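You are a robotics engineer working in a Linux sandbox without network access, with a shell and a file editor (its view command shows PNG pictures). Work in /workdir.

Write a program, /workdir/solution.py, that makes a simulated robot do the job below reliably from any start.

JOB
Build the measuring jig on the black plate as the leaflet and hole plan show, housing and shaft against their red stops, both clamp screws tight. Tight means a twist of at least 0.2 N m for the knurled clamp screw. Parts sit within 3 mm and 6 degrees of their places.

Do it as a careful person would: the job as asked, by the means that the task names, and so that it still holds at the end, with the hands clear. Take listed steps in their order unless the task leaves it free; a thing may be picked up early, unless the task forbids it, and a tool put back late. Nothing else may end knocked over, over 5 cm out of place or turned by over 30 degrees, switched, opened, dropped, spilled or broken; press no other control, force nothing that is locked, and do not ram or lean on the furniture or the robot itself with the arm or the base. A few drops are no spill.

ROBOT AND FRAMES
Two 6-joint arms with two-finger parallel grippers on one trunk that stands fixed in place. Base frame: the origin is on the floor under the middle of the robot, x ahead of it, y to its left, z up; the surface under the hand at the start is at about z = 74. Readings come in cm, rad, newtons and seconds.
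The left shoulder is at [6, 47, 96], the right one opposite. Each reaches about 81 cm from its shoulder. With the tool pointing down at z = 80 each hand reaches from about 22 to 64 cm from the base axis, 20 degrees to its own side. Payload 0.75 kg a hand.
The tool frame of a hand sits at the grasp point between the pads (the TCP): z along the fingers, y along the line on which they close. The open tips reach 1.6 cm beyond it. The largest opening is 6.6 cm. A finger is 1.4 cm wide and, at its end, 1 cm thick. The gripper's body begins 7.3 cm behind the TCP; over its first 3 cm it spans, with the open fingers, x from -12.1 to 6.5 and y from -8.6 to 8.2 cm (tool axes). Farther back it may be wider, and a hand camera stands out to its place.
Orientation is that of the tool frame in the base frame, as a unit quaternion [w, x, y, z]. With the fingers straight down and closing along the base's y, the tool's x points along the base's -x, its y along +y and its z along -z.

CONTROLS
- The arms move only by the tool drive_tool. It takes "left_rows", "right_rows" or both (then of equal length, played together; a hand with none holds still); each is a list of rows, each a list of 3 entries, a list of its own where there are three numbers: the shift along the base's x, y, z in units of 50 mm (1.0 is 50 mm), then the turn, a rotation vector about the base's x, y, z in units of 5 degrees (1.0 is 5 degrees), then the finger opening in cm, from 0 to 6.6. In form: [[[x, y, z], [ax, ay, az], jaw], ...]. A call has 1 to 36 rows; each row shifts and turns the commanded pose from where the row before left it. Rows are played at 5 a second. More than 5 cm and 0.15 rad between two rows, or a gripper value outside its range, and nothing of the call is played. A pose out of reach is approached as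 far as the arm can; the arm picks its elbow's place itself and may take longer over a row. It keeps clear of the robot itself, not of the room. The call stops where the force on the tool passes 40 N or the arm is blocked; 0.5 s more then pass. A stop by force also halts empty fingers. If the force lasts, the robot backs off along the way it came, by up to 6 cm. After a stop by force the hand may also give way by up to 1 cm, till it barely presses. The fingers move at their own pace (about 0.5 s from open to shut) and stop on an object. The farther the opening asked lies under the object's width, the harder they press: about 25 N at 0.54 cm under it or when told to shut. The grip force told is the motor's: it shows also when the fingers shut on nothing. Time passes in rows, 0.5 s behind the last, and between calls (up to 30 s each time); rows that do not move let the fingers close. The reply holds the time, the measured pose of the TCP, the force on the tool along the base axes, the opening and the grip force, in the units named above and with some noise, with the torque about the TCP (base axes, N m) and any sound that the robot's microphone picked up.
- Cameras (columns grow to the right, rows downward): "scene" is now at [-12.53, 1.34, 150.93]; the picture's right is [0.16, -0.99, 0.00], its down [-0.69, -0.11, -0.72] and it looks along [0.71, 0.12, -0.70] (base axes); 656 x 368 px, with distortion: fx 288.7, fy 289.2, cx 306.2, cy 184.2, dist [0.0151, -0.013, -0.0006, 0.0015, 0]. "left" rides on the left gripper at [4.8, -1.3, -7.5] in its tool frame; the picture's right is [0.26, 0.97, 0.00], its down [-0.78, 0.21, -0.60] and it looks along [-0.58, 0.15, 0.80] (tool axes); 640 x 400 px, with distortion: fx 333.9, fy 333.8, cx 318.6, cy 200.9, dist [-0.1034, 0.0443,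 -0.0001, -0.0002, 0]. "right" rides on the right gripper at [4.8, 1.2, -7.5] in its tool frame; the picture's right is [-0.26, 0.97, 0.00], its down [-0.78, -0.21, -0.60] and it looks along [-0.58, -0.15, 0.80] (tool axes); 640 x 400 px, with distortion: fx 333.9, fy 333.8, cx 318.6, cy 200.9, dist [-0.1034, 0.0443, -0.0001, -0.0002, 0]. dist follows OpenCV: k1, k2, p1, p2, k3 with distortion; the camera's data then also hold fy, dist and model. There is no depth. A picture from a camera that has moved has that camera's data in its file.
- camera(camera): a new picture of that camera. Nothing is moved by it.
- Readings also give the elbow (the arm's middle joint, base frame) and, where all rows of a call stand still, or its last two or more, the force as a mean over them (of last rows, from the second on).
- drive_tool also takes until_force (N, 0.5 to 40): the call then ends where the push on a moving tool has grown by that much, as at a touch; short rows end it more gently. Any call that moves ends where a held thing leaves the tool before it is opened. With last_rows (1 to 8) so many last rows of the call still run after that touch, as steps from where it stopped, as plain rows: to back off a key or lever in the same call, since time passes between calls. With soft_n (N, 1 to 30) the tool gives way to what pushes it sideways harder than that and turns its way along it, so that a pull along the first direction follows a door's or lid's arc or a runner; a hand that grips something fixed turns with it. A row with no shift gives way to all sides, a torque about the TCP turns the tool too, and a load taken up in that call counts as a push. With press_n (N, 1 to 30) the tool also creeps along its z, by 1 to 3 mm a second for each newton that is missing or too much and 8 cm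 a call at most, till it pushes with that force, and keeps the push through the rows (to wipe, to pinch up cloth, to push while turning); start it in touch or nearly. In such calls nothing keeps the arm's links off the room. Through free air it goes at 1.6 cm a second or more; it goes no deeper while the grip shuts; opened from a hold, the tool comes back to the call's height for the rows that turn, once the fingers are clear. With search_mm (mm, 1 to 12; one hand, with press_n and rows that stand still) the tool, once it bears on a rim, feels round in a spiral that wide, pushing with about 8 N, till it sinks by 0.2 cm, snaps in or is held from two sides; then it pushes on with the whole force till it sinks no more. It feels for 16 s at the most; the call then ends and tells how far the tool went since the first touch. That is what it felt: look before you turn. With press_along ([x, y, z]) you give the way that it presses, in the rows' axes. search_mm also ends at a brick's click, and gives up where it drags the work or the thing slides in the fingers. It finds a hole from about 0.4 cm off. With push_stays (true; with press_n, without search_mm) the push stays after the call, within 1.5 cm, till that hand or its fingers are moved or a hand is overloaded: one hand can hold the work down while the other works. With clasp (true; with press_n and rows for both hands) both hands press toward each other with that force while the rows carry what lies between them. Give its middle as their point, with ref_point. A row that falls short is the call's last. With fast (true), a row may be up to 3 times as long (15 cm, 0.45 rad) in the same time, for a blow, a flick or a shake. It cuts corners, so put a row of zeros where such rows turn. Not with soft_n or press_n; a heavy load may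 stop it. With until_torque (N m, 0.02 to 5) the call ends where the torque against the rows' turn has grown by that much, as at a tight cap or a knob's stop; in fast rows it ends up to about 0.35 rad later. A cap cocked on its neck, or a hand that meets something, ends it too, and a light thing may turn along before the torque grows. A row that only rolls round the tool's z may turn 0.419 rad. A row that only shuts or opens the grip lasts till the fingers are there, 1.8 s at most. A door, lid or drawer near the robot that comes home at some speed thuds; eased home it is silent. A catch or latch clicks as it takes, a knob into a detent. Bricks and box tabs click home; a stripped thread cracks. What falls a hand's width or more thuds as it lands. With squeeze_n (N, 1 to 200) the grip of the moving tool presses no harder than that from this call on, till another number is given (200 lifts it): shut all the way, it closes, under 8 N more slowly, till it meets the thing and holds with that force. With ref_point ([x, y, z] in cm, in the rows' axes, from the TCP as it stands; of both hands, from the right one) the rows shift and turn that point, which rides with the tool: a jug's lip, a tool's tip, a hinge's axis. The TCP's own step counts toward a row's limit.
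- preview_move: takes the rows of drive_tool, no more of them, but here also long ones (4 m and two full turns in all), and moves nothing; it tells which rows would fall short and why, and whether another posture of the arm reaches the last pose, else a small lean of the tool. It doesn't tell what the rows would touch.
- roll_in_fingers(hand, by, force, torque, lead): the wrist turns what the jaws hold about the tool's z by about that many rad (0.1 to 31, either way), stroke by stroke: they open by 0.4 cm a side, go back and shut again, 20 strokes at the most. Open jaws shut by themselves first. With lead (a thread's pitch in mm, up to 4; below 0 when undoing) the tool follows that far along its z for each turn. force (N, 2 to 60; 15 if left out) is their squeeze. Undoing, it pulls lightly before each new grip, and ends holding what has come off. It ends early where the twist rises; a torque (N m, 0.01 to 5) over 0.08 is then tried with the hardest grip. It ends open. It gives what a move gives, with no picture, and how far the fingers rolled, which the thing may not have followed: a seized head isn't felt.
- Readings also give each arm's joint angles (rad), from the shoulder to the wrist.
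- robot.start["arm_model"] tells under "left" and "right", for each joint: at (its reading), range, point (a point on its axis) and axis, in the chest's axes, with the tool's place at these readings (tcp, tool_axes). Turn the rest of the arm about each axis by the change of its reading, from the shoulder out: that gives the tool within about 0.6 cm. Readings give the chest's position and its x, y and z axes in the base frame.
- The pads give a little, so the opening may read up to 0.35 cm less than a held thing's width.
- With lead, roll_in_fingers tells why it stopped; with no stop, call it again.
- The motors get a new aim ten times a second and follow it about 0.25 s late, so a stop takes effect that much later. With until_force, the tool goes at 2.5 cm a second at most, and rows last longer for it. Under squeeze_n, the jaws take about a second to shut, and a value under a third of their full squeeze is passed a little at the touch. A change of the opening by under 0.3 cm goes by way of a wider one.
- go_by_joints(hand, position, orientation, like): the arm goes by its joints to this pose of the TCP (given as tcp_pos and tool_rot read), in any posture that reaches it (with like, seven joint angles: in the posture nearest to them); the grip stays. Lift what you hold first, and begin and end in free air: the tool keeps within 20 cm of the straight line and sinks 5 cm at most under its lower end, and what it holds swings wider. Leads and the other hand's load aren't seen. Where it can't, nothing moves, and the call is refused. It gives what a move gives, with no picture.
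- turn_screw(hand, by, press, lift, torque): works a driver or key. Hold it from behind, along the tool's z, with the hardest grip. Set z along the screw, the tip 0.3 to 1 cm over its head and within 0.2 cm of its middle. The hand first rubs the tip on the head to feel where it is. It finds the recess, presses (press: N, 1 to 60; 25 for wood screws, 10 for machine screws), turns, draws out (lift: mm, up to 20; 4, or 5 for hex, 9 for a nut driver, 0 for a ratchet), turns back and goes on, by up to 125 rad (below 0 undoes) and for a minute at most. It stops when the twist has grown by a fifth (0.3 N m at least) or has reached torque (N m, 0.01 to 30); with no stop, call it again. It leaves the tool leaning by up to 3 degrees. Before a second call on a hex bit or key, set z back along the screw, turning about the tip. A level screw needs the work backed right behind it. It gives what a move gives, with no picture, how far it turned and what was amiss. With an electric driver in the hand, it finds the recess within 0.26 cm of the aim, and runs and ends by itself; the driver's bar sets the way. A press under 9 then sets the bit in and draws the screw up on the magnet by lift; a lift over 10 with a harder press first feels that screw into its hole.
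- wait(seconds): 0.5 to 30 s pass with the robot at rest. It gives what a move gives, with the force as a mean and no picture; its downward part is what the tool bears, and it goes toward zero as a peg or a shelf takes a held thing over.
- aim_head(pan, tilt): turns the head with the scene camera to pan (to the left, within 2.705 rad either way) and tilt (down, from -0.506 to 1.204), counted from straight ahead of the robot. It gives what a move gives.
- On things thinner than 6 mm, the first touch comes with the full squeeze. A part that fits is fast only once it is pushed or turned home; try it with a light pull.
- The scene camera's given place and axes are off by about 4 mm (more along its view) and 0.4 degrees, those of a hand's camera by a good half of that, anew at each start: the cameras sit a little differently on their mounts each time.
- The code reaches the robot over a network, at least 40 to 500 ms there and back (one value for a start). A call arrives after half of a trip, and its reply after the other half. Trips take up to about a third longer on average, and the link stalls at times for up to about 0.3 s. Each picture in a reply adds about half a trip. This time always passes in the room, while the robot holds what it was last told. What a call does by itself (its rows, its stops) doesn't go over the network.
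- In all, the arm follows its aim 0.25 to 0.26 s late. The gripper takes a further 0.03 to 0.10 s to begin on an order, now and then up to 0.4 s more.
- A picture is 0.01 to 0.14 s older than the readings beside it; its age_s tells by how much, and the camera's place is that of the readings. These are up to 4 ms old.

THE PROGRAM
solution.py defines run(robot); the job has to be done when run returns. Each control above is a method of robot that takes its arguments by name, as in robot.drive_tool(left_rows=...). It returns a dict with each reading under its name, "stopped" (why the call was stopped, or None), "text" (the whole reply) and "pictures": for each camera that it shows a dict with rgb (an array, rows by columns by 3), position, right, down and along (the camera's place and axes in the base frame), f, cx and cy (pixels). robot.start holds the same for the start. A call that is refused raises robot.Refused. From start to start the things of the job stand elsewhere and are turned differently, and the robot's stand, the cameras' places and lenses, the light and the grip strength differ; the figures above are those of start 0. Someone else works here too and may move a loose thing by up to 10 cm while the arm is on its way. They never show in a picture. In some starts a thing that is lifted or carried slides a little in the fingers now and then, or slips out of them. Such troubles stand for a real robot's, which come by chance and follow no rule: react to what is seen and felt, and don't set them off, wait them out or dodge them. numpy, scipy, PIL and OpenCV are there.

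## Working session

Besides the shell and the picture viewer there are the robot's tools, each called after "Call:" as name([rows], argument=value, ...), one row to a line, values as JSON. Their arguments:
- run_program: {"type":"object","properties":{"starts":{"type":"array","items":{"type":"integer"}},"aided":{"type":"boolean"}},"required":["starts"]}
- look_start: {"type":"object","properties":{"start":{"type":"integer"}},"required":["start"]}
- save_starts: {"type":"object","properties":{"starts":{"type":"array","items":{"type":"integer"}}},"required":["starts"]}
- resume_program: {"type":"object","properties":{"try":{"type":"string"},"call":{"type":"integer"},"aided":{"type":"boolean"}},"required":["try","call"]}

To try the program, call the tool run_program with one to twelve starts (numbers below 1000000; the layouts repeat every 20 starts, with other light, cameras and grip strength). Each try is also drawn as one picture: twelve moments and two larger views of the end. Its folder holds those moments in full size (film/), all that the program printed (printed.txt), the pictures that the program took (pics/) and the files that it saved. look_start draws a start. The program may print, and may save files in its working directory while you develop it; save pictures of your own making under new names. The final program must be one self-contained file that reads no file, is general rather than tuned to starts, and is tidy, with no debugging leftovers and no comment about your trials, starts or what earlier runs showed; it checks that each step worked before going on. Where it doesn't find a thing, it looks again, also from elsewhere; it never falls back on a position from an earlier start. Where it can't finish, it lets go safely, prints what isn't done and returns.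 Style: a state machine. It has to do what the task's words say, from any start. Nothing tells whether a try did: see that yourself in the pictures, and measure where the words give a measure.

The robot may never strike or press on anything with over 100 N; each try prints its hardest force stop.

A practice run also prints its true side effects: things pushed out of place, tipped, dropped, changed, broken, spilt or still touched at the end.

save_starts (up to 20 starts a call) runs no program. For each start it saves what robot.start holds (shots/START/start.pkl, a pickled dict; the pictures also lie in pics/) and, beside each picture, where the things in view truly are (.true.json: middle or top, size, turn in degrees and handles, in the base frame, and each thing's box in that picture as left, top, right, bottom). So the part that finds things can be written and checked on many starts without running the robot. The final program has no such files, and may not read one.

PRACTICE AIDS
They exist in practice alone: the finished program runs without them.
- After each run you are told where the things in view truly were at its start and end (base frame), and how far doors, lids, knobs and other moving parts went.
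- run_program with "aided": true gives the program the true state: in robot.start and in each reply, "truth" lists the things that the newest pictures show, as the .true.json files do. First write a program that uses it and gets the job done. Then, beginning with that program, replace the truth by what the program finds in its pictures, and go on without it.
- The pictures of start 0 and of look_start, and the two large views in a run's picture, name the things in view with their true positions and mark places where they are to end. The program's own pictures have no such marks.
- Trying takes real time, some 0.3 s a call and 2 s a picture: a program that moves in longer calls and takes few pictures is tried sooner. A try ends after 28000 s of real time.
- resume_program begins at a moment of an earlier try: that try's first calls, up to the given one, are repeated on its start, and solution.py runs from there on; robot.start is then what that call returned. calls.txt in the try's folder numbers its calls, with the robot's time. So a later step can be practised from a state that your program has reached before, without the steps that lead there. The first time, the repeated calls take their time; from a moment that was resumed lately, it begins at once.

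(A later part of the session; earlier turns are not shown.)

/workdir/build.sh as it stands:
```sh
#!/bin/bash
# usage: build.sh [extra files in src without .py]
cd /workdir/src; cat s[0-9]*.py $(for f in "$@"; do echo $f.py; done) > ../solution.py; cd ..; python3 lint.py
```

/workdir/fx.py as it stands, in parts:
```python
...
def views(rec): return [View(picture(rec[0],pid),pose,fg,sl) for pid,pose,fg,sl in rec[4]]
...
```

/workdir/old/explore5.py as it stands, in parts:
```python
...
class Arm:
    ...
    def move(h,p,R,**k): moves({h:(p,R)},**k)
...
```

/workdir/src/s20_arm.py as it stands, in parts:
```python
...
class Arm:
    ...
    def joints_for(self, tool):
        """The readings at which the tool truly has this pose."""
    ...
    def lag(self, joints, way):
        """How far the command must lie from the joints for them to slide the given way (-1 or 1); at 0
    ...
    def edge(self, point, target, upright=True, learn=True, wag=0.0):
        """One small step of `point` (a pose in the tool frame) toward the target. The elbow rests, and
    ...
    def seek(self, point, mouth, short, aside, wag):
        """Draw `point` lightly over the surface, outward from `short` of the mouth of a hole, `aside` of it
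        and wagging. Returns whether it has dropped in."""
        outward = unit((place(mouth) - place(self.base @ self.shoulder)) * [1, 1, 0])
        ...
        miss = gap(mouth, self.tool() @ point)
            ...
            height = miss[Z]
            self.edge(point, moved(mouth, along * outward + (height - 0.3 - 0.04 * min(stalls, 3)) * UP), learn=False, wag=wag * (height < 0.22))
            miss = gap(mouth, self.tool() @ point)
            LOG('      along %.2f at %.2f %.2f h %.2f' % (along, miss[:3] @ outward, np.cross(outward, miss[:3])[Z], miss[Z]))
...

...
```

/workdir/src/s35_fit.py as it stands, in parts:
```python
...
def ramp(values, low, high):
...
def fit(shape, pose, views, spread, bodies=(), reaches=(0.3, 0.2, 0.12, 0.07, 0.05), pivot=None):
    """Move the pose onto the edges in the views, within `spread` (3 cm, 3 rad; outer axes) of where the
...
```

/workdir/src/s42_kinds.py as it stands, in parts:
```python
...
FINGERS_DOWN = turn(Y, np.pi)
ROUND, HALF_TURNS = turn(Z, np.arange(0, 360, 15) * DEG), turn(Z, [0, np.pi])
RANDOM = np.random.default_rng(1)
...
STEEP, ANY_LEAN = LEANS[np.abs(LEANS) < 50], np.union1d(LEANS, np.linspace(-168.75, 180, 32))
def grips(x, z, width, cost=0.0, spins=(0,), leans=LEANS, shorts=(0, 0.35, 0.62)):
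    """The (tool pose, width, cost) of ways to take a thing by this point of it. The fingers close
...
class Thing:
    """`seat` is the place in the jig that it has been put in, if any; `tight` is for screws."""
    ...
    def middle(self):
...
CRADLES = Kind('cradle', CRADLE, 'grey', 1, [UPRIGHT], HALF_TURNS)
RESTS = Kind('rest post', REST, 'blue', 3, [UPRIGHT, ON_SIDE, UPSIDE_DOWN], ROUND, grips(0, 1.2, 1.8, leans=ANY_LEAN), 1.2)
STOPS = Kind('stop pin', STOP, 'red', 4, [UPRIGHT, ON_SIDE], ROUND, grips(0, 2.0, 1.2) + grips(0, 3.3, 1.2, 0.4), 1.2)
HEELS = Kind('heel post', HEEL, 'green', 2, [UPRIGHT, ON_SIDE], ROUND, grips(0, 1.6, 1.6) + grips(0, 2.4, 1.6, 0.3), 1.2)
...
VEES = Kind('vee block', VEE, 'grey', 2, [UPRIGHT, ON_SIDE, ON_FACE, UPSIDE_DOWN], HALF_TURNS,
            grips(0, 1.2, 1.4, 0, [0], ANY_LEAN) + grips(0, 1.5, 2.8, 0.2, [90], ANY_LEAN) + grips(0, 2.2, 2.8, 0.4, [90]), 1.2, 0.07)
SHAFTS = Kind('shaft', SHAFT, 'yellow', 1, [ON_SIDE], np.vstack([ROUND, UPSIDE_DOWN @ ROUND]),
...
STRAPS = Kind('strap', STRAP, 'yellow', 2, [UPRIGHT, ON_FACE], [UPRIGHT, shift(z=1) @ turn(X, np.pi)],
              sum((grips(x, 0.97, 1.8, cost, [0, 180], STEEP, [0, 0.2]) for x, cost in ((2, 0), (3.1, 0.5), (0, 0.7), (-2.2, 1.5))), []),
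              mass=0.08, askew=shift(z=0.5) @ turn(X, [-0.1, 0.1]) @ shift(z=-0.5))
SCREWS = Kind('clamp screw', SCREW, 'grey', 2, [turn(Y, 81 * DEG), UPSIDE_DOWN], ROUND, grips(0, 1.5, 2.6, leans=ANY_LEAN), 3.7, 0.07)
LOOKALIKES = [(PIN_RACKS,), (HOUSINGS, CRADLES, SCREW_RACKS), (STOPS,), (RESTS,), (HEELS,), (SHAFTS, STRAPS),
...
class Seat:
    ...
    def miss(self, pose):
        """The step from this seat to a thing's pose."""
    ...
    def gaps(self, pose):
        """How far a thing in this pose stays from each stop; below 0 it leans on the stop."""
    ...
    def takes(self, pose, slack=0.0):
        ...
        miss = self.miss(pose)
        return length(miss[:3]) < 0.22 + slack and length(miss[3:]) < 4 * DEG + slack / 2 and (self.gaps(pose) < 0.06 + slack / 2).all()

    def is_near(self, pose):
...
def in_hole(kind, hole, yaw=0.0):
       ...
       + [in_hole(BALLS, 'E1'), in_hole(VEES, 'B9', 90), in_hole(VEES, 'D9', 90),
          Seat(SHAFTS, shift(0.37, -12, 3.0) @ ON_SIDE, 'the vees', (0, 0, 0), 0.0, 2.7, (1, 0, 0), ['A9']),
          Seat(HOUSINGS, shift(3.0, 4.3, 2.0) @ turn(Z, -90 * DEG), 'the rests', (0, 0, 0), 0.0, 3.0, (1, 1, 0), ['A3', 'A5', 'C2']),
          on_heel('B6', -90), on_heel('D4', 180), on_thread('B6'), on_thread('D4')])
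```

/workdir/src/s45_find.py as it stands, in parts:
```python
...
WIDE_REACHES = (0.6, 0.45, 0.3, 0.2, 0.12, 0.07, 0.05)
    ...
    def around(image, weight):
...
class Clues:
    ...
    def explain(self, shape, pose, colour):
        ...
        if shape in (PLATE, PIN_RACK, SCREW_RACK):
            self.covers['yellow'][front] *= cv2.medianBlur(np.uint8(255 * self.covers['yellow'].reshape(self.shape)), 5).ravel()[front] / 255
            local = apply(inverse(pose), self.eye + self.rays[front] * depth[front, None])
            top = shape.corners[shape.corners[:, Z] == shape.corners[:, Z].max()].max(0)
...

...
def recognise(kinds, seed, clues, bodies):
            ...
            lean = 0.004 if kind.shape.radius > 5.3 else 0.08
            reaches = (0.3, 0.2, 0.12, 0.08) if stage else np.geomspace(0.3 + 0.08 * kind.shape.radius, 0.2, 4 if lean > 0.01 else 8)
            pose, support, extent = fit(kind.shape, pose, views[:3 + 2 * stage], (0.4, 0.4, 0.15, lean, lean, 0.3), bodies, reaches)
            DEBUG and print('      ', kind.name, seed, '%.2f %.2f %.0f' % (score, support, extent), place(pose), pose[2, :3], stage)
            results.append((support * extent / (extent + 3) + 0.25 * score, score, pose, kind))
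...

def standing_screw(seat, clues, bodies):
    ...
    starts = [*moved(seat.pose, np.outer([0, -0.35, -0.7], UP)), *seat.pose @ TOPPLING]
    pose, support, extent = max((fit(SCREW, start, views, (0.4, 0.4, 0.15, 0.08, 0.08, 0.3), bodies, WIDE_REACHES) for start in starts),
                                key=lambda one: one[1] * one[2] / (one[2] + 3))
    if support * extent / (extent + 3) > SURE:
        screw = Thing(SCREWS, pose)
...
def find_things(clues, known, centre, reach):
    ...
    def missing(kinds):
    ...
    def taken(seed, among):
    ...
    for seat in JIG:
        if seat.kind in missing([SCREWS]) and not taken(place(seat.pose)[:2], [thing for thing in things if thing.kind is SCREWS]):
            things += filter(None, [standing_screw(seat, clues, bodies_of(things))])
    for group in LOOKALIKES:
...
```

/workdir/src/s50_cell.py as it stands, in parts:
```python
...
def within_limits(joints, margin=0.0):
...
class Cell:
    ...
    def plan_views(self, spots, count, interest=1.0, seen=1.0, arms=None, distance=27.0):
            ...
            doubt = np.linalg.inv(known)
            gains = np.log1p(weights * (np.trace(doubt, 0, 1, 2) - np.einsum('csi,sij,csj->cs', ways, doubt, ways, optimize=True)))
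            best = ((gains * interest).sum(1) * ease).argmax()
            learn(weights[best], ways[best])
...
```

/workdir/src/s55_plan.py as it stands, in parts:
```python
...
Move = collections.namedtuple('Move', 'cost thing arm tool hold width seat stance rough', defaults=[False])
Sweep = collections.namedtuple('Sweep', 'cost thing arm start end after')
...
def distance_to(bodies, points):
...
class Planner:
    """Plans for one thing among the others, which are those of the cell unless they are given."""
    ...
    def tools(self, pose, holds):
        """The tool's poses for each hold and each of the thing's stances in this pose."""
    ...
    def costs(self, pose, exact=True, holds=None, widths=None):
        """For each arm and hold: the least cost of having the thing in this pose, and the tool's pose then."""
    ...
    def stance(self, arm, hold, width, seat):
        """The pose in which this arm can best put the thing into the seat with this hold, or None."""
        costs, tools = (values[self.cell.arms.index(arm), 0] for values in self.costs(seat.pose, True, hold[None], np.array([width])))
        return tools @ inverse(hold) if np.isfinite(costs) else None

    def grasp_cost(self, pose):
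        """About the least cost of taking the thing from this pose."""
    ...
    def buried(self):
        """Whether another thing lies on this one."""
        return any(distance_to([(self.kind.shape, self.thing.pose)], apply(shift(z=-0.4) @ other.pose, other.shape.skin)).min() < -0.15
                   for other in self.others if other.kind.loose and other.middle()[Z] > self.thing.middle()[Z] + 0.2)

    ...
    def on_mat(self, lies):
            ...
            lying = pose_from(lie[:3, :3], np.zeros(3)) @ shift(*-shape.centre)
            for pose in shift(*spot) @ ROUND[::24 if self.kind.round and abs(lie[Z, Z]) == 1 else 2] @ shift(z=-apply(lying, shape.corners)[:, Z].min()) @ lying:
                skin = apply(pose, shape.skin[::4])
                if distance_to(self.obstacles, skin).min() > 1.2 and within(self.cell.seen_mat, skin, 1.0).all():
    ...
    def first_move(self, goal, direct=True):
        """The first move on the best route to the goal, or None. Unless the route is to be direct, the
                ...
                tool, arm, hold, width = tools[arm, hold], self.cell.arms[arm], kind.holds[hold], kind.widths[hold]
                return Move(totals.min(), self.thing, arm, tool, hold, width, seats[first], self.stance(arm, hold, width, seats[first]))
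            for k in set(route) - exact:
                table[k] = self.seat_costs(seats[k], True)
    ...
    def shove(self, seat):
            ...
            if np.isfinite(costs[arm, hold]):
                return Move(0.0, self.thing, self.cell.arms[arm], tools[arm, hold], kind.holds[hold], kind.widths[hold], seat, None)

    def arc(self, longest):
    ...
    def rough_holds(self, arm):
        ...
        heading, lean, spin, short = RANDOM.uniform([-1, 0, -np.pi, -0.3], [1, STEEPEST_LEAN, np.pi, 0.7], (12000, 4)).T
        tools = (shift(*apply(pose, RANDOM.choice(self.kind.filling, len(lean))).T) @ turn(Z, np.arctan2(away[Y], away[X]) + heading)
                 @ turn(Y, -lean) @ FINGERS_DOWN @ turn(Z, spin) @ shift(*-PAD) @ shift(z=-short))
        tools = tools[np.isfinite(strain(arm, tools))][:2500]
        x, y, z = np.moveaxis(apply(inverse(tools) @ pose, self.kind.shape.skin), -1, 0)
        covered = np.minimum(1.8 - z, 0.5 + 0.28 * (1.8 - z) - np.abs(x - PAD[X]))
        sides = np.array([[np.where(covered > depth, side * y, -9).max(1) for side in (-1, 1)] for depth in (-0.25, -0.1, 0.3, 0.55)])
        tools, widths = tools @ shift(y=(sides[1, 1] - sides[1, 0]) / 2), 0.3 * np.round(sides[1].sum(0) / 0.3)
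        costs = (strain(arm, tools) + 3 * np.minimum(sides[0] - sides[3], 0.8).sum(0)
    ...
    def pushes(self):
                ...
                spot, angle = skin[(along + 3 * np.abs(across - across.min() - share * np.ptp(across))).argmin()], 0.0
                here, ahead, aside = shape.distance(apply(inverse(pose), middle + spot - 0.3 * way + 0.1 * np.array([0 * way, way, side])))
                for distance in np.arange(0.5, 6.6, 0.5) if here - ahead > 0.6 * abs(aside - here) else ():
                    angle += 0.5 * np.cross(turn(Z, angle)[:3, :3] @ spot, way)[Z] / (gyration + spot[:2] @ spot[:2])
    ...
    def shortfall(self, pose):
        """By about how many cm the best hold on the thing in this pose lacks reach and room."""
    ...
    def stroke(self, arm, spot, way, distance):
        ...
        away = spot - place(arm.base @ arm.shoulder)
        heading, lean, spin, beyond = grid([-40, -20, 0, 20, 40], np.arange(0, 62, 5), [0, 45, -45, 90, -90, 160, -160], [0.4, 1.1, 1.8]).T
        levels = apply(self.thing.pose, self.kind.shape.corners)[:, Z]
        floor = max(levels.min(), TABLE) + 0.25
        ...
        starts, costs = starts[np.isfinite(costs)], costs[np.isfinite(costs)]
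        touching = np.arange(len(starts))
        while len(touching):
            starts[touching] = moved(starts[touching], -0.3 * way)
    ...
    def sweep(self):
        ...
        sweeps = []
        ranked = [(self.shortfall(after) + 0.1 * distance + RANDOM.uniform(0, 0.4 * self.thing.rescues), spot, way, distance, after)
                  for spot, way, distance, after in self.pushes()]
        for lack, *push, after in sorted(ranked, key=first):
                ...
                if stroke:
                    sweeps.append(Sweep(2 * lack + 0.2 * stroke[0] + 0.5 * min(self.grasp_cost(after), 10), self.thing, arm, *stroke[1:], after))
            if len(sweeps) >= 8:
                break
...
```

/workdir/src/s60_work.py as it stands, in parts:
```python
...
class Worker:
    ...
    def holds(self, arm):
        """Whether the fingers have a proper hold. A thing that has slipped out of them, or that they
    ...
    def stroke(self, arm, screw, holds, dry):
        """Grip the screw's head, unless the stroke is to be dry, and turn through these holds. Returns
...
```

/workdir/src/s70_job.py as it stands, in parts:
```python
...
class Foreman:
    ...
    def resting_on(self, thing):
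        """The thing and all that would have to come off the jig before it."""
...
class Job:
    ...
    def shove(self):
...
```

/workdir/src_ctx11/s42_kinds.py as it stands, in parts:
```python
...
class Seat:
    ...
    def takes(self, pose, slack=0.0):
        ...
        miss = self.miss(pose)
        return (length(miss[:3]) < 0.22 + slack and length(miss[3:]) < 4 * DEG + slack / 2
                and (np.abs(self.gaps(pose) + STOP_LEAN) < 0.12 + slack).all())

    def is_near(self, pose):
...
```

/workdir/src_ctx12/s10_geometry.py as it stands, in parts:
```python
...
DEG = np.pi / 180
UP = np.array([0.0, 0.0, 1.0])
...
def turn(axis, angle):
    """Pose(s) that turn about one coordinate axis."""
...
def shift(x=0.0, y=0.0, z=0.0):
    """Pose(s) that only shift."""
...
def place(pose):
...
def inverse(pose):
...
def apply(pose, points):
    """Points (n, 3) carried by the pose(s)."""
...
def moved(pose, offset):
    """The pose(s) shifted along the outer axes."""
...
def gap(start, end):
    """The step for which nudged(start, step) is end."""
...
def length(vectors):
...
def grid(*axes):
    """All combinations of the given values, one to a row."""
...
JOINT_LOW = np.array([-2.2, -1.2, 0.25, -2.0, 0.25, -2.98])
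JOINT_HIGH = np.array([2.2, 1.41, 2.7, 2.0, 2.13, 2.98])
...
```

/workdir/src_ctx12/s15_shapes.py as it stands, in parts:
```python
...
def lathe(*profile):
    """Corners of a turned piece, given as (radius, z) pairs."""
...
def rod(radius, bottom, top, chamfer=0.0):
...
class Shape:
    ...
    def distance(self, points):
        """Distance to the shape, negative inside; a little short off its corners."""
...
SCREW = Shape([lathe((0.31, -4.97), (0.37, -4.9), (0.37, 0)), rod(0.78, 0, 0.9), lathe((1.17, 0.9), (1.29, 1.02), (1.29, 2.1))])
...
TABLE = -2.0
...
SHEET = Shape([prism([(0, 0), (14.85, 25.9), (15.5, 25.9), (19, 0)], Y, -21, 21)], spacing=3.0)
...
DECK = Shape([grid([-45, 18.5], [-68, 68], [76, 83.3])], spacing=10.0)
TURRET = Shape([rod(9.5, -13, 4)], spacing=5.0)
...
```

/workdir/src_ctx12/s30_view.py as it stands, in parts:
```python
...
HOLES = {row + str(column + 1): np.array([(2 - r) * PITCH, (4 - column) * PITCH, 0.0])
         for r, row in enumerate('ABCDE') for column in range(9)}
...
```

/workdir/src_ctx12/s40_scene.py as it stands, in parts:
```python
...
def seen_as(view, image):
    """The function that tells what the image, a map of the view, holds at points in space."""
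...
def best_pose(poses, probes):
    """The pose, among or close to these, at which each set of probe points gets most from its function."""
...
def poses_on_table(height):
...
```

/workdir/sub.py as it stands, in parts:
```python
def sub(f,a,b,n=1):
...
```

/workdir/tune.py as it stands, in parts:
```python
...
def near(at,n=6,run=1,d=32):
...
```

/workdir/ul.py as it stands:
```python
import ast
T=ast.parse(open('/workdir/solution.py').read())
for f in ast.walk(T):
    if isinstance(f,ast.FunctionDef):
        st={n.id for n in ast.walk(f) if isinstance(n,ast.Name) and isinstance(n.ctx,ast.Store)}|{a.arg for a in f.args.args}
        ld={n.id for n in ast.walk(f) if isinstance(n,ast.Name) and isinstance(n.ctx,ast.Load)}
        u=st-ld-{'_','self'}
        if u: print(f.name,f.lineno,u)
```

```bash
cd /workdir && sed -i '/^ELBOW_CRANK/d' src/s10_geometry.py && sed -i '/^READ_JOINTS/d' src/s20_arm.py && python3 final.py && cp solution.py /tmp/before.py && awk 'length>128 {print NR": "$0}' solution.py | wc -l; awk 'length>120' solution.py | wc -l; cat sub.py; sed -n 60,183p src/s30_view.py; cat src/s40_scene.py
```

```text
unused ['run'] ['attempt', 'rim', 'taken', 'rank', 'improve', 'missing', 'cover', 'goal', 'misses']
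34
88
def sub(f,a,b,n=1):
    f=[x for x in __import__('glob').glob('/workdir/src/'+f+'*')][0]
    s=open(f).read(); assert s.count(a)==n,(f,a,s.count(a)); open(f,'w').write(s.replace(a,b))
        rays = self.rays(pixels)
        return place(self.pose) + rays * ((height - self.pose[Z, 3]) / np.minimum(rays[:, Z], -1e-3))[:, None]


def ring_template():
    radius = length(grid(*[np.arange(-18, 19) * RING_STEP] * 2)).reshape(37, 37)
    return cv2.GaussianBlur(np.select([radius < 0.48, radius < 0.64], [0, 1], 0.25).astype(np.float32), (0, 0), 1.3)


RING = ring_template()


def find_rings(view, pose, holes, reach):
    """The holes whose rings show within `reach` of where they should, and their pixels."""
    half = 18 + int(reach / RING_STEP)
    patch = grid(*[np.arange(-half, half + 1) * RING_STEP] * 2, [0]).reshape(2 * half + 1, 2 * half + 1, 3)
    holes = holes[view.inside(view.pixels(holes, pose), 8) & (unit(place(pose) - holes)[:, Z] > 0.15)]
    found, spots = [], []
    for hole in holes:
        match = cv2.matchTemplate(sample(view.grey, view.pixels(hole + patch, pose)), RING, cv2.TM_CCOEFF_NORMED)
        i, j = np.unravel_index(match.argmax(), match.shape)
        if match[i, j] > 0.7 and 0 < min(i, j) and max(i, j) < len(match) - 1:
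            offset = [i + peak_offset(*match[i - 1:i + 2, j]), j + peak_offset(*match[i, j - 1:j + 2])]
            found.append(hole)
            spots.append(hole + np.r_[(np.array(offset) - (half - 18)) * RING_STEP, 0])
    return np.reshape(found, (-1, 3)), view.pixels(np.reshape(spots, (-1, 3)), pose)


def resect(view, pose, points, pixels, spread):
    """The camera pose that shows the points at these pixels, within `spread` (cm, rad) of the
    given one. Also returns the root of the information that the points give, and their misses."""
    def misses(step):
        return (view.pixels(points, nudged(pose, step)) - pixels).ravel() / 0.25

    fit = least_squares(lambda step: np.r_[misses(step), step / np.repeat(spread, 3)], np.zeros(6),
                        loss='soft_l1', x_scale=[1] * 3 + [0.05] * 3, max_nfev=40)
    return nudged(pose, fit.x), fit.jac[:-6], length(misses(fit.x).reshape(-1, 2)) * 0.25


def guess_from_lattice(view):
    """A first camera pose for an arm that is not calibrated yet: lock on to the lattice of rings,
    then count off the holes by the plate's ends and its two brass rings."""
    step = 2 * RING_STEP
    xs, ys = np.arange(-13, 13, step), np.arange(-19, 19, step)
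    pixels = view.pixels(grid(xs, ys, [0])).reshape(len(xs), len(ys), 2)
    match = cv2.matchTemplate(sample(view.grey, pixels), RING[::2, ::2], cv2.TM_CCOEFF_NORMED)
    match *= view.inside(pixels[9:-9, 9:-9], 8)
    i, j = np.nonzero((match > 0.68) & (match == cv2.dilate(match, np.ones((15, 15)))))
    spots = pixels[i + 9, j + 9]
    if len(spots) < 10:
        return None
    pose, seen = view.pose, view.on_level(spots, 0)
    seed = seen[(np.abs(length(seen[:, None] - seen) - PITCH) < 0.5).sum(1).argmax()]
    node = np.round(seed / PITCH) * PITCH
    pose = shift(*(node - seed)) @ pose
    for radius in (5, 7.5, 11, 30):
        view.pose, given = pose, view.pose
        seen, view.pose = view.on_level(spots, 0), given
        nodes = np.round(seen / PITCH) * PITCH
        near = (length(seen - nodes) < 0.8) & (length(nodes - node) < radius)
        pose = resect(view, pose, nodes[near], spots[near], (2.0, 0.1))[0]
    circle = 0.62 * np.c_[np.cos(np.arange(12) * 30 * DEG), np.sin(np.arange(12) * 30 * DEG), np.zeros(12)]
    choices = []
    for move in grid(np.arange(-2, 3), np.arange(-2, 3), [0]) * PITCH:
        on_plate = (np.abs(nodes[near] + move) < [7, 13, 1]).all(1)
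        rings = np.array([HOLES[name] for name in THREADED])[:, None] + circle - move
        colour = np.median(sample(view.rgb, view.pixels(rings, pose)), 1).astype(float)
        brass = ((colour[:, 0] > 1.35 * colour[:, 2] + 10) & (colour[:, 1] > 1.2 * colour[:, 2])).sum()
        choices.append((3 * brass - 2 * (~on_plate).sum(), brass, tuple(move)))
    choices.sort(reverse=True)
    if choices[0][1] == 0 or choices[0][0] < choices[1][0] + 2:
        return None
    return shift(*choices[0][2]) @ pose


def pose_from_rings(view, pose, holes, spread, fewest):
    """Refine a camera pose on the rings; None if too few of them show."""
    for reach in (0.55, 0.16):
        points, pixels = find_rings(view, pose, holes, reach)
        if len(points) < fewest:
            return None
        pose, root, misses = resect(view, pose, points, pixels, spread)
    return (pose, root, len(points)) if np.median(misses) < 0.5 else None


class Calibration:
    """Fits the arms' errors and the robot's place in the world to all sightings of the plate."""

    def __init__(self, arms, base):
        self.arms, self.first_base, self.sightings = arms, base, []
        self.values = np.zeros(4 + len(arms) * len(ERROR_SPREAD))
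        self.spread = np.r_[1.5, 1.5, 0.4, 0.04, np.tile(ERROR_SPREAD, len(arms))]
        self.install()

    def unpack(self, values):
        return shift(*values[:3]) @ turn(Z, values[3]) @ self.first_base, values[4:].reshape(len(self.arms), -1)

    def install(self):
        base, errors = self.unpack(self.values)
        for arm, own in zip(self.arms, errors):
            arm.base, arm.errors, arm.trim = base, own, np.zeros(6)

    def count(self, arm):
        return sum(sighting[0] is arm for sighting in self.sightings)

    def add(self, arm, pose, root):
        covariance = np.linalg.inv(root.T @ root + 1e-3 * np.eye(6)) + np.diag([0.03 ** 2] * 3 + [0.001 ** 2] * 3)
        self.sightings.append((arm, arm.joints, arm.load, pose, np.linalg.cholesky(np.linalg.inv(covariance)).T))
        groups = [[np.array(column) for column in list(zip(*[s for s in self.sightings if s[0] is one]))[1:]]
                  for one in self.arms]

        def misses(scaled):
            base, errors = self.unpack(scaled * self.spread)
            out = [scaled]
            for one, own, group in zip(self.arms, errors, groups):
                if group:
                    joints, loads, poses, weights = group
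                    model = one.foot(base, own) @ forward(joints + one.bending(joints, own, loads)) @ one.lens(own)
                    out.append((weights @ gap(poses, model)[..., None]).ravel())
            return np.concatenate(out)

        self.values = least_squares(misses, self.values / self.spread, loss='soft_l1', f_scale=2.5,
                                    max_nfev=12).x * self.spread
        self.install()


# ---------------------------------------------------------------------------------------------
# Colours, and the large things in the head camera's picture
# ---------------------------------------------------------------------------------------------

def chroma(view):
    """Logarithms of red and of blue against green, and the brightness."""
    logs = np.log(view.smooth + 8)
    return logs[..., 0] - logs[..., 1], logs[..., 2] - logs[..., 1], view.smooth.mean(-1)


def table_cover(view):
    """How surely each pixel shows the table's teal mat."""
    red, blue, _ = chroma(view)
    return ramp(-red, 0.22, 0.36) * ramp(-np.abs(blue), -0.42, -0.28)


def seen_as(view, image):
    """The function that tells what the image, a map of the view, holds at points in space."""
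    return lambda points: sample(image.astype(np.float32), view.pixels(points))


def best_pose(poses, probes):
    """The pose, among or close to these, at which each set of probe points gets most from its function."""
    for step in (None, 0.5, 0.2):
        if step:
            moves = grid(*[np.arange(-3, 4) * step] * 3)
            poses = best @ shift(moves[:, 0], moves[:, 1]) @ turn(Z, moves[:, 2] * 2 * DEG)
        scores = np.ones(len(poses))
        for points, function in probes:
            scores = scores * function(apply(poses, points)).mean(-1)
            keep = np.argsort(-scores)[:len(poses) // 4 + 300]
            poses, scores = poses[keep], scores[keep]
        best = poses[0]
    return best, scores[0]


def frame_points(half_x, half_y, count):
    """Points round a rectangle."""
    along = np.linspace(-1, 1, count)
    return np.vstack([grid(along, [-1, 1], [0]), grid([-1, 1], along[1:-1], [0])]) * [half_x, half_y, 0]


def poses_on_table(height):
    spots = grid(np.arange(26, 96, 1.5), np.arange(-60, 61, 1.5), np.arange(-30, 31, 5))
    return shift(spots[:, 0], spots[:, 1], height) @ turn(Z, spots[:, 2] * DEG)


def find_plate(view, table_height):
    """The plate's pose in the view's frame: a dark rectangle with the mat around it. None if unsure."""
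    mat, brightness = table_cover(view), chroma(view)[2]
    dark = (1 - mat) * ramp(-brightness / np.median(brightness[mat > 0.5]), -1.7, -1.1)
    probes = [(frame_points(10.6, 19, 4) + [-0.6, 0, -1], mat), (grid([-4.5, 1.5, 4.5], np.arange(-10.5, 11, 6), [0]), dark),
              (frame_points(7.6, 15.4, 9), 1 - mat), (frame_points(9.8, 17.8, 9) + [-0.8, 0, 0], mat)]
    pose, score = best_pose(poses_on_table(table_height - TABLE), [(points, seen_as(view, image)) for points, image in probes])
    return pose if score > 0.25 else None


def find_sheets(view, plate):
    """The poses of the leaflet and the hole plan: pale borders that lean back behind the plate."""
    mat, (red, blue, brightness) = table_cover(view), chroma(view)
    pale = ramp(-np.hypot(red, blue), -0.35, -0.2) * ramp(brightness / np.median(brightness[mat > 0.5]), 0.7, 1.1)
    face = turn(Y, -60 * DEG) @ shift(x=14.85)
    probes = [(grid([-1.6], np.linspace(-19, 19, 7), [0]), mat), (apply(face, frame_points(14.0, 20.2, 7)), pale),
              (apply(face, frame_points(15.9, 22.0, 7)), 1 - pale), (apply(face, grid([-13.8, -9, -3], np.linspace(-19, 19, 7), [0])), 1 - mat)]
    poses, sheets = poses_on_table(plate[Z, 3] + TABLE), []
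    poses = poses[poses[:, X, 3] > plate[X, 3] + 6]
    for _ in range(2):
        pose, score = best_pose(poses, [(points, seen_as(view, image)) for points, image in probes])
        if score > 0.25:
            sheets.append(pose)
        poses = poses[length(place(poses) - place(pose)) > 30]
    return sheets


def bare_mat(views):
    """A map of where any of the views shows the mat itself."""
    def cover(spots):
        spots = np.c_[spots, np.full(len(spots), TABLE)]
        return np.max([seen_as(view, table_cover(view))(spots) * view.inside(view.pixels(spots))
                       * (unit(spots - place(view.pose))[:, Z] < -0.35) for view in views], 0)

    bare = Lookup(cover, [-45, -90], [65, 90], 0.4)
    bare.values = cv2.morphologyEx(bare.values, cv2.MORPH_OPEN, np.ones((3, 3)))
    return bare


def mat_outline(bare, known):
    """Corners (x, y) of the mat, as far as it is known or the map shows it."""
    cover = cv2.morphologyEx(np.uint8(bare.values > 0.5), cv2.MORPH_OPEN, np.ones((5, 5)))
    _, labels, stats, _ = cv2.connectedComponentsWithStats(cover)
    areas = stats[1:, cv2.CC_STAT_AREA]
    points = np.vstack([known, bare.points[np.isin(labels, 1 + np.nonzero(areas > 0.1 * areas.max(initial=0))[0]).ravel()]])
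    return points[ConvexHull(points).vertices]


def within(outline, points, margin):
    planes = ConvexHull(outline).equations
    return (planes[:, :2] @ points[:, :2].T + planes[:, 2:]).max(0) < -margin


def settle_sheet(pose, bare):
    """Move a sheet to where the bare mat ends before it and beside it."""
    def rim(offset):
        return np.vstack([grid([-offset], np.linspace(-20, 20, 21), [0]), grid([1, 2, 3, 4], [-21 - offset, 21 + offset], [0])])

    moves = grid(np.arange(-3, 3.1, 0.75), np.arange(-3, 3.1, 0.75), np.arange(-10, 11, 2.5) * DEG)
    probes = [(np.vstack([rim(0.4), rim(1.0)]), lambda points: 0.5 + bare(points)),
              (np.vstack([rim(-0.4), rim(-1.0)]), lambda points: 1.1 - bare(points))]
    return best_pose(pose @ shift(moves[:, 0], moves[:, 1]) @ turn(Z, moves[:, 2]), probes)[0]
```

```bash
cd /workdir && awk 'length>126 && length<=130 {print NR": "$0}' solution.py
```

```text
281: SCREW = Shape([lathe((0.31, -4.97), (0.37, -4.9), (0.37, 0)), rod(0.78, 0, 0.9), lathe((1.17, 0.9), (1.29, 1.02), (1.29, 2.1))])
459:         joints = self.aim if self.aim_known else np.clip(self.joints + self.lag(self.joints, -1), JOINT_LOW, JOINT_HIGH - 0.01)
891:         rates, misses, (weights, strength), sizes = np.vstack(rates), np.hstack(misses), np.vstack(weights).T, np.hstack(sizes)
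898:             step = np.linalg.solve(rates.T * trust @ rates + np.diag(stiffness), rates.T @ (trust * misses) + stiffness * pull)
958:     pose, score = best_pose(poses_on_table(table_height - TABLE), [(points, seen_as(view, image)) for points, image in probes])
1008:         return np.vstack([grid([-offset], np.linspace(-20, 20, 21), [0]), grid([1, 2, 3, 4], [-21 - offset, 21 + offset], [0])])
1186:         plain = mat * ramp(-np.hypot(redder * np.where(redder > 0, 1, 0.6), 0.6 * (blue - around(blue, plain))), -0.125, -0.05)
1291:         for spread in (1.0, 1.0, 0.6, 0.4, 0.2) if lie is not None and small else (1.4, 1.0, 1.0, 0.7, 0.5, 0.4, 0.3, 0.2, 0.1):
1397:         for seed in ground.points[peaks[np.argsort(-strength.ravel()[peaks])][:sum(kind.count for kind in missing(group)) + 4]]:
1485:         bodies = [(SHEET, pose) for pose in self.sheets] + [(DECK, base)] + [(TURRET, base @ one.shoulder) for one in self.arms]
1631:         targets = spots[np.unique((spots / 10).round(), axis=0, return_index=True)[1]] if len(spots) > 20 else spots.mean(0)[None]
1754:     return np.min([shape.distance(apply(inverse(pose), points)) for shape, pose in bodies] + [np.full(len(points), np.inf)], 0)
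1829:             cost = (self.costs(pose, True, kind.holds[some], kind.widths[some])[0] + kind.hold_costs[some]).min(initial=np.inf)
1854:         prices = np.array([reaches.max(0), length(spots - self.thing.middle()) + 2 * np.abs(reaches.min(0) - 46)]) - 1.5 * room
1877:             seats += [in_hole(kind, name, yaw) for name, hole in HOLES.items() for yaw in range(0, 1 if kind.round else 180, 30)
2040:             touching = touching[clearance(starts[touching], points[::2], 0.45, [(self.kind.shape, self.thing.pose)], -np.inf) < 0]
2148:             return tool if within_limits(arm.joints_for(tool), -0.005) else moved(move.tool, gap(move.tool @ pad, tool @ pad)[:3])
2223:         strap = next(thing for thing in self.cell.things if thing.kind is STRAPS and thing.seat and thing.seat.name == seat.name)
2319:             spread, pivot = (0.02, 0.02, 0.03, 0.05, 0.05, 0.1) if thing.seat else (0.03, 0.03, 0.3, 0.02, 0.02, 0.1), (0, 0, -1)
2489:             if self.checked.get(thing) is not thing.pose and thing.mishaps < 4 and any(seat.kind is thing.kind for seat in seats):
2493:                 later = Planner(self.cell, thing, then + [Thing(seat.kind, seat.pose) for seat in before]).grasp_cost(thing.pose)
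2512:                 if Planner(self.cell, thing, [other for other in self.cell.things if other not in near[:count]]).first_move(seat):
2617:         self.flaws, mendable = [thing for thing in wrong if thing in settled], [thing for thing in wrong if thing not in settled]
```

```bash
cd /workdir && cp -r src src_ctx13 && cat > /tmp/ed.py <<'EOF'
from sub import sub
sub('s20','''            self.edge(point, moved(mouth, along * outward + (height - 0.3 - 0.04 * min(stalls, 3)) * UP), learn=False, wag=wag * (height < 0.22))
''','''            below = moved(mouth, along * outward + (height - 0.3 - 0.04 * min(stalls, 3)) * UP)
            self.edge(point, below, learn=False, wag=wag * (height < 0.22))
''')
sub('s20','''        joints = self.aim if self.aim_known else np.clip(self.joints + self.lag(self.joints, -1), JOINT_LOW, JOINT_HIGH - 0.01)
''','''        guess = np.clip(self.joints + self.lag(self.joints, -1), JOINT_LOW, JOINT_HIGH - 0.01)
        joints = self.aim if self.aim_known else guess
''')
sub('s15','''rod(0.78, 0, 0.9), lathe((1.17''','''rod(0.78, 0, 0.9),
               lathe((1.17''')
sub('s35','''        rates, misses, (weights, strength), sizes = np.vstack(rates), np.hstack(misses), np.vstack(weights).T, np.hstack(sizes)
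''','''        rates, misses, sizes = np.vstack(rates), np.hstack(misses), np.hstack(sizes)
        weights, strength = np.vstack(weights).T
''')
sub('s35','''np.diag(stiffness), rates.T @ (trust''','''np.diag(stiffness),
                                   rates.T @ (trust''')
sub('s40','''1 - pale), (apply(face, grid''','''1 - pale),
              (apply(face, grid''')
sub('s40','''    pose, score = best_pose(poses_on_table(table_height - TABLE), [(points, seen_as(view, image)) for points, image in probes])
''','''    probes = [(points, seen_as(view, image)) for points, image in probes]
    pose, score = best_pose(poses_on_table(table_height - TABLE), probes)
''')
sub('s40','''21), [0]), grid([1, 2, 3, 4]''','''21), [0]),
                          grid([1, 2, 3, 4]''')
sub('s42','''ANY_LEAN) + grips(0, 2.2, 2.8, 0.4, [90]), 1.2, 0.07)''','''ANY_LEAN)
            + grips(0, 2.2, 2.8, 0.4, [90]), 1.2, 0.07)''')
sub('s42','''STEEP, [0, 0.2]) for x, cost in''','''STEEP, [0, 0.2])
                   for x, cost in''')
sub('s42','''UPSIDE_DOWN], ROUND, grips(0, 1.5, 2.6, leans=ANY_LEAN), 3.7, 0.07)''','''UPSIDE_DOWN], ROUND,
              grips(0, 1.5, 2.6, leans=ANY_LEAN), 3.7, 0.07)''')
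sub('s42','''        return length(miss[:3]) < 0.22 + slack and length(miss[3:]) < 4 * DEG + slack / 2 and (self.gaps(pose) < 0.06 + slack / 2).all()
''','''        return (length(miss[:3]) < 0.22 + slack and length(miss[3:]) < 4 * DEG + slack / 2
                and (self.gaps(pose) < 0.06 + slack / 2).all())
''')
sub('s42','''(0, 0, 0), 0.0, 2.7, (1, 0, 0), ['A9']),''','''(0, 0, 0), hover=2.7, push=(1, 0, 0), stops=['A9']),''')
sub('s42',''''the rests', (0, 0, 0), 0.0, 3.0, (1, 1, 0), ['A3', 'A5', 'C2']),''',''''the rests', (0, 0, 0), hover=3.0,
               push=(1, 1, 0), stops=['A3', 'A5', 'C2']),''')
sub('s45','''        plain = mat * ramp(-np.hypot(redder * np.where(redder > 0, 1, 0.6), 0.6 * (blue - around(blue, plain))), -0.125, -0.05)
''','''        tint = np.hypot(redder * np.where(redder > 0, 1, 0.6), 0.6 * (blue - around(blue, plain)))
        plain = mat * ramp(-tint, -0.125, -0.05)
''')
sub('s45','''            self.covers['yellow'][front] *= cv2.medianBlur(np.uint8(255 * self.covers['yellow'].reshape(self.shape)), 5).ravel()[front] / 255
''','''            broad = cv2.medianBlur(np.uint8(255 * self.covers['yellow'].reshape(self.shape)), 5)
            self.covers['yellow'][front] *= broad.ravel()[front] / 255
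''')
sub('s45','''        for spread in (1.0, 1.0, 0.6, 0.4, 0.2) if lie is not None and small else (1.4, 1.0, 1.0, 0.7, 0.5, 0.4, 0.3, 0.2, 0.1):
''','''        quick, thorough = (1.0, 1.0, 0.6, 0.4, 0.2), (1.4, 1.0, 1.0, 0.7, 0.5, 0.4, 0.3, 0.2, 0.1)
        for spread in quick if lie is not None and small else thorough:
''')
sub('s45','''            reaches = (0.3, 0.2, 0.12, 0.08) if stage else np.geomspace(0.3 + 0.08 * kind.shape.radius, 0.2, 4 if lean > 0.01 else 8)
            pose, support, extent = fit(kind.shape, pose, views[:3 + 2 * stage], (0.4, 0.4, 0.15, lean, lean, 0.3), bodies, reaches)
''','''            coarse = np.geomspace(0.3 + 0.08 * kind.shape.radius, 0.2, 4 if lean > 0.01 else 8)
            pose, support, extent = fit(kind.shape, pose, views[:3 + 2 * stage], (0.4, 0.4, 0.15, lean, lean, 0.3), bodies,
                                        (0.3, 0.2, 0.12, 0.08) if stage else coarse)
''')
sub('s45','''    pose, support, extent = max((fit(SCREW, start, views, (0.4, 0.4, 0.15, 0.08, 0.08, 0.3), bodies, WIDE_REACHES) for start in starts),
                                key=lambda one: one[1] * one[2] / (one[2] + 3))
''','''    fits = [fit(SCREW, start, views, (0.4, 0.4, 0.15, 0.08, 0.08, 0.3), bodies, WIDE_REACHES) for start in starts]
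    pose, support, extent = max(fits, key=lambda one: one[1] * one[2] / (one[2] + 3))
''')
sub('s45','''        if seat.kind in missing([SCREWS]) and not taken(place(seat.pose)[:2], [thing for thing in things if thing.kind is SCREWS]):
''','''        screws = [thing for thing in things if thing.kind is SCREWS]
        if seat.kind in missing([SCREWS]) and not taken(place(seat.pose)[:2], screws):
''')
sub('s45','''        for seed in ground.points[peaks[np.argsort(-strength.ravel()[peaks])][:sum(kind.count for kind in missing(group)) + 4]]:
''','''        peaks = peaks[np.argsort(-strength.ravel()[peaks])]
        for seed in ground.points[peaks[:sum(kind.count for kind in missing(group)) + 4]]:
''')
sub('s50','''            gains = np.log1p(weights * (np.trace(doubt, 0, 1, 2) - np.einsum('csi,sij,csj->cs', ways, doubt, ways, optimize=True)))
''','''            along_sight = np.einsum('csi,sij,csj->cs', ways, doubt, ways, optimize=True)
            gains = np.log1p(weights * (np.trace(doubt, 0, 1, 2) - along_sight))
''')
sub('s50','''        bodies = [(SHEET, pose) for pose in self.sheets] + [(DECK, base)] + [(TURRET, base @ one.shoulder) for one in self.arms]
''','''        bodies = [(SHEET, pose) for pose in self.sheets] + [(DECK, base)]
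        bodies += [(TURRET, base @ one.shoulder) for one in self.arms]
''')
sub('s50','''        targets = spots[np.unique((spots / 10).round(), axis=0, return_index=True)[1]] if len(spots) > 20 else spots.mean(0)[None]
''','''        spaced = np.unique((spots / 10).round(), axis=0, return_index=True)[1]
        targets = spots[spaced] if len(spots) > 20 else spots.mean(0)[None]
''')
sub('s55','''    return np.min([shape.distance(apply(inverse(pose), points)) for shape, pose in bodies] + [np.full(len(points), np.inf)], 0)
''','''    distances = [shape.distance(apply(inverse(pose), points)) for shape, pose in bodies]
    return np.min(distances + [np.full(len(points), np.inf)], 0)
''')
sub('s55','''        costs, tools = (values[self.cell.arms.index(arm), 0] for values in self.costs(seat.pose, True, hold[None], np.array([width])))
        return tools @ inverse(hold) if np.isfinite(costs) else None
''','''        costs, tools = self.costs(seat.pose, True, hold[None], np.array([width]))
        own = self.cell.arms.index(arm)
        return tools[own, 0] @ inverse(hold) if np.isfinite(costs[own, 0]) else None
''')
sub('s55','''            cost = (self.costs(pose, True, kind.holds[some], kind.widths[some])[0] + kind.hold_costs[some]).min(initial=np.inf)
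''','''            costs = self.costs(pose, True, kind.holds[some], kind.widths[some])[0] + kind.hold_costs[some]
            cost = costs.min(initial=np.inf)
''')
sub('s55','''        return any(distance_to([(self.kind.shape, self.thing.pose)], apply(shift(z=-0.4) @ other.pose, other.shape.skin)).min() < -0.15
''','''        itself = [(self.kind.shape, self.thing.pose)]
        return any(distance_to(itself, apply(shift(z=-0.4) @ other.pose, other.shape.skin)).min() < -0.15
''')
sub('s55','''        prices = np.array([reaches.max(0), length(spots - self.thing.middle()) + 2 * np.abs(reaches.min(0) - 46)]) - 1.5 * room
''','''        handy = length(spots - self.thing.middle()) + 2 * np.abs(reaches.min(0) - 46)
        prices = np.array([reaches.max(0), handy]) - 1.5 * room
''')
sub('s55','''            for pose in shift(*spot) @ ROUND[::24 if self.kind.round and abs(lie[Z, Z]) == 1 else 2] @ shift(z=-apply(lying, shape.corners)[:, Z].min()) @ lying:
''','''            yaws = ROUND[::24 if self.kind.round and abs(lie[Z, Z]) == 1 else 2]
            for pose in shift(*spot) @ yaws @ shift(z=-apply(lying, shape.corners)[:, Z].min()) @ lying:
''')
sub('s55','''            seats += [in_hole(kind, name, yaw) for name, hole in HOLES.items() for yaw in range(0, 1 if kind.round else 180, 30)
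''','''            yaws = [0] if kind.round else range(0, 180, 30)
            seats += [in_hole(kind, name, yaw) for name, hole in HOLES.items() for yaw in yaws
''')
sub('s55','''                return Move(totals.min(), self.thing, arm, tool, hold, width, seats[first], self.stance(arm, hold, width, seats[first]))
''','''                stance = self.stance(arm, hold, width, seats[first])
                return Move(totals.min(), self.thing, arm, tool, hold, width, seats[first], stance)
''')
sub('s55','''                return Move(0.0, self.thing, self.cell.arms[arm], tools[arm, hold], kind.holds[hold], kind.widths[hold], seat, None)
''','''                tool, arm = tools[arm, hold], self.cell.arms[arm]
                return Move(0.0, self.thing, arm, tool, kind.holds[hold], kind.widths[hold], seat, None)
''')
sub('s55','''len(lean))).T) @ turn(Z, np.arctan2(away[Y], away[X]) + heading)
                 @ turn(Y, -lean) @ FINGERS_DOWN @ turn(Z, spin)''','''len(lean))).T)
                 @ turn(Z, np.arctan2(away[Y], away[X]) + heading) @ turn(Y, -lean) @ FINGERS_DOWN
                 @ turn(Z, spin)''')
sub('s55','''for side in (-1, 1)] for depth in (-0.25''','''for side in (-1, 1)]
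                          for depth in (-0.25''')
sub('s55','''                here, ahead, aside = shape.distance(apply(inverse(pose), middle + spot - 0.3 * way + 0.1 * np.array([0 * way, way, side])))
''','''                probes = middle + spot - 0.3 * way + 0.1 * np.array([0 * way, way, side])
                here, ahead, aside = shape.distance(apply(inverse(pose), probes))
''')
sub('s55','''np.arange(0, 62, 5), [0, 45, -45''','''np.arange(0, 62, 5),
                                           [0, 45, -45''')
sub('s55','''        touching = np.arange(len(starts))
''','''        touching, itself = np.arange(len(starts)), [(self.kind.shape, self.thing.pose)]
''')
sub('s55','''0.45, [(self.kind.shape, self.thing.pose)], -np.inf)''','''0.45, itself, -np.inf)''')
sub('s55','''        ranked = [(self.shortfall(after) + 0.1 * distance + RANDOM.uniform(0, 0.4 * self.thing.rescues), spot, way, distance, after)
                  for spot''','''        ranked = [(self.shortfall(after) + 0.1 * distance + RANDOM.uniform(0, 0.4 * self.thing.rescues),
                   spot, way, distance, after) for spot''')
sub('s55','''                    sweeps.append(Sweep(2 * lack + 0.2 * stroke[0] + 0.5 * min(self.grasp_cost(after), 10), self.thing, arm, *stroke[1:], after))
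''','''                    cost = 2 * lack + 0.2 * stroke[0] + 0.5 * min(self.grasp_cost(after), 10)
                    sweeps.append(Sweep(cost, self.thing, arm, *stroke[1:], after))
''')
sub('s60','''            return tool if within_limits(arm.joints_for(tool), -0.005) else moved(move.tool, gap(move.tool @ pad, tool @ pad)[:3])
''','''            reached = within_limits(arm.joints_for(tool), -0.005)
            return tool if reached else moved(move.tool, gap(move.tool @ pad, tool @ pad)[:3])
''')
sub('s60','''for thing in self.cell.things if thing.kind is STRAPS and thing.seat and''','''for thing in self.cell.things
                     if thing.kind is STRAPS and thing.seat and''')
sub('s60','''            spread, pivot = (0.02, 0.02, 0.03, 0.05, 0.05, 0.1) if thing.seat else (0.03, 0.03, 0.3, 0.02, 0.02, 0.1), (0, 0, -1)
''','''            spread = (0.02, 0.02, 0.03, 0.05, 0.05, 0.1) if thing.seat else (0.03, 0.03, 0.3, 0.02, 0.02, 0.1)
            pivot = (0, 0, -1)
''')
sub('s70','''            if self.checked.get(thing) is not thing.pose and thing.mishaps < 4 and any(seat.kind is thing.kind for seat in seats):
                before = seats[:max(k for k, seat in enumerate(seats) if seat.kind is thing.kind)]
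''','''            turns = [k for k, seat in enumerate(seats) if seat.kind is thing.kind]
            if turns and self.checked.get(thing) is not thing.pose and thing.mishaps < 4:
                before = seats[:turns[-1]]
''')
sub('s70','''                later = Planner(self.cell, thing, then + [Thing(seat.kind, seat.pose) for seat in before]).grasp_cost(thing.pose)
''','''                built = [Thing(seat.kind, seat.pose) for seat in before]
                later = Planner(self.cell, thing, then + built).grasp_cost(thing.pose)
''')
sub('s70','''                if Planner(self.cell, thing, [other for other in self.cell.things if other not in near[:count]]).first_move(seat):
''','''                staying = [other for other in self.cell.things if other not in near[:count]]
                if Planner(self.cell, thing, staying).first_move(seat):
''')
sub('s70','''        self.flaws, mendable = [thing for thing in wrong if thing in settled], [thing for thing in wrong if thing not in settled]
        for thing in sum(([one] if Planner(self.cell, one).shove(one.seat) else self.foreman.resting_on(one) for one in mendable), []):
''','''        self.flaws = [thing for thing in wrong if thing in settled]
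        mendable = [thing for thing in wrong if thing not in settled]
        piles = [[one] if Planner(self.cell, one).shove(one.seat) else self.foreman.resting_on(one) for one in mendable]
        for thing in sum(piles, []):
''')
EOF
export OPENBLAS_NUM_THREADS=1; ./build.sh xh xs; cat dv.py | head -20; (timeout 280 python3 -u tp.py 3,7 > /tmp/tp_before.txt 2>&1); python3 /tmp/ed.py && ./build.sh xh xs && (timeout 280 python3 -u tp.py 3,7 > /tmp/tp_after.txt 2>&1); cat /tmp/tp_before.txt; echo; cat /tmp/tp_after.txt
```

```text
UNDEFINED EXP in run
import pickle,time,sys,glob
for f in sorted(glob.glob('/workdir/src/s[0-9]*.py')): exec(compile(open(f).read(),f,'exec'))
from show import sheet,plot
FULL_JIG=list(JIG)
np.set_printoptions(precision=2,suppress=True,linewidth=200)
def overlay(v,items,size=170,scale=3,at=None,bodies=()):
    at=apply(items[0][1],items[0][0].centre[None]) if at is None else np.array([at],float); c=np.clip(v.pixels(at)[0],0,v.size).round()
    M=np.array([[scale,0,size*scale/2-c[0]*scale],[0,scale,size*scale/2-c[1]*scale]],float)
    im=cv2.warpAffine(v.rgb,M,(int(size*scale),int(size*scale)),flags=cv2.INTER_CUBIC)
    for shape,pose in items:
        e=Edges(v,shape,pose,bodies)
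        for p,o in zip(v.pixels(apply(pose,e.points)),e.outline):
            u=M@np.r_[p,1]; cv2.circle(im,(int(u[0]*16),int(u[1]*16)),14,(255,0,255) if o else (255,255,0),-1,cv2.LINE_AA,4)
    return im[::-1,::-1]
def rect(v,z,xr,yr,ppc=30,step=1):
    xs=np.arange(xr[1],xr[0],-1/ppc); ys=np.arange(yr[1],yr[0],-1/ppc)
    px=v.pixels(grid(xs,ys,[z])).reshape(len(xs),len(ys),2); im=sample(v.rgb,px)*v.inside(px)[...,None]; im=np.ascontiguousarray(im,np.uint8)
    for a in np.arange(np.ceil(xr[0]),xr[1],step):
        for b in np.arange(np.ceil(yr[0]),yr[1],step):
            cv2.drawMarker(im,(int((yr[1]-b)*ppc),int((xr[1]-a)*ppc)),(255,0,0) if a%5==0 and b%5==0 else (255,0,255),cv2.MARKER_CROSS,7 if a%5==0 and b%5==0 else 3)
UNDEFINED EXP in run
== 3 [41  0]
 early SWEEP strap [19.8 -3.5 -1.6] r  35c [1.7 2. ] inf; early SWEEP strap [20.1 -2.4 -1.6] r  40c [-1.   2.4] inf; early SWEEP strap [19.  -0.8 -1.6] l  40c [ 2.  -1.7] inf; early SWEEP strap [20.6 -2.  -1.6] r  45c [-1.9  3.6] inf; early HAUL [18.4  0.5 -1.6] w1.8 strap> mat l 7.6 32c 32c; rest>C4 l 4.3 45c 45d; stop>A9 l 4.1 40d 39d; vee>E6 l 5.8 11c 11c; vee>D9 l 3.6 34c 34c; strap>D4 r 5.7  6c  0c; screw>B6 r 5.7 28c 56d; screw> mat r 10.0  2d  2d; screw>D4 r 4.5 25c 56d;
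  moves 25 cpu 33
== 7 [46  5]
 rest>C4 l 5.8 34d 56c; ball>E1 l 3.5 34c 34c; vee>E8 l 7.3 23d 23d; vee> mat l 12.4 11c 11c; vee>D9 r 5.3 45c 45d; housi>ests r 4.1 40c 40c; strap> mat r 12.1 34c 34c; NO ROUTE clamp screw D4 []
  moves 21 cpu 16

== 3 [41  0]
 early SWEEP strap [19.8 -3.5 -1.6] r  35c [1.7 2. ] inf; early SWEEP strap [20.1 -2.4 -1.6] r  40c [-1.   2.4] inf; early SWEEP strap [19.  -0.8 -1.6] l  40c [ 2.  -1.7] inf; early SWEEP strap [20.6 -2.  -1.6] r  45c [-1.9  3.6] inf; early HAUL [18.4  0.5 -1.6] w1.8 strap> mat l 7.6 32c 32c; rest>C4 l 4.3 45c 45d; stop>A9 l 4.1 40d 39d; vee>E6 l 5.8 11c 11c; vee>D9 l 3.6 34c 34c; strap>D4 r 5.7  6c  0c; screw>B6 r 5.7 28c 56d; screw> mat r 10.0  2d  2d; screw>D4 r 4.5 25c 56d;
  moves 25 cpu 33
== 7 [46  5]
 rest>C4 l 5.8 34d 56c; ball>E1 l 3.5 34c 34c; vee>E8 l 7.3 23d 23d; vee> mat l 12.4 11c 11c; vee>D9 r 5.3 45c 45d; housi>ests r 4.1 40c 40c; strap> mat r 12.1 34c 34c; NO ROUTE clamp screw D4 []
  moves 21 cpu 16
```

```bash
cd /workdir && export OPENBLAS_NUM_THREADS=1; (timeout 250 python3 -u smoke.py 5 2>&1 | tail -5); python3 final.py; python3 ul.py; awk 'length>126' solution.py | wc -l; grep -n "LOG\|MARK\|DEBUG\|FULL_JIG\|truth\|open(" solution.py; cp solution.py final_v1.py
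```

```text
The jig is built.
886 5423
peak MB 145
unused ['run'] ['taken', 'misses', 'cover', 'attempt', 'rank', 'improve', 'missing', 'goal', 'rim']
0
2226:            self.open(arm)
2234:    def open(self, arm, room=JAW_ROOM):
2339:        self.open(arm, Planner(self.cell, thing).jaw_room(arm.tool(), self.width) if seat in JIG else JAW_ROOM)
2410:        self.open(arm)
2680:                self.worker.open(arm)
```

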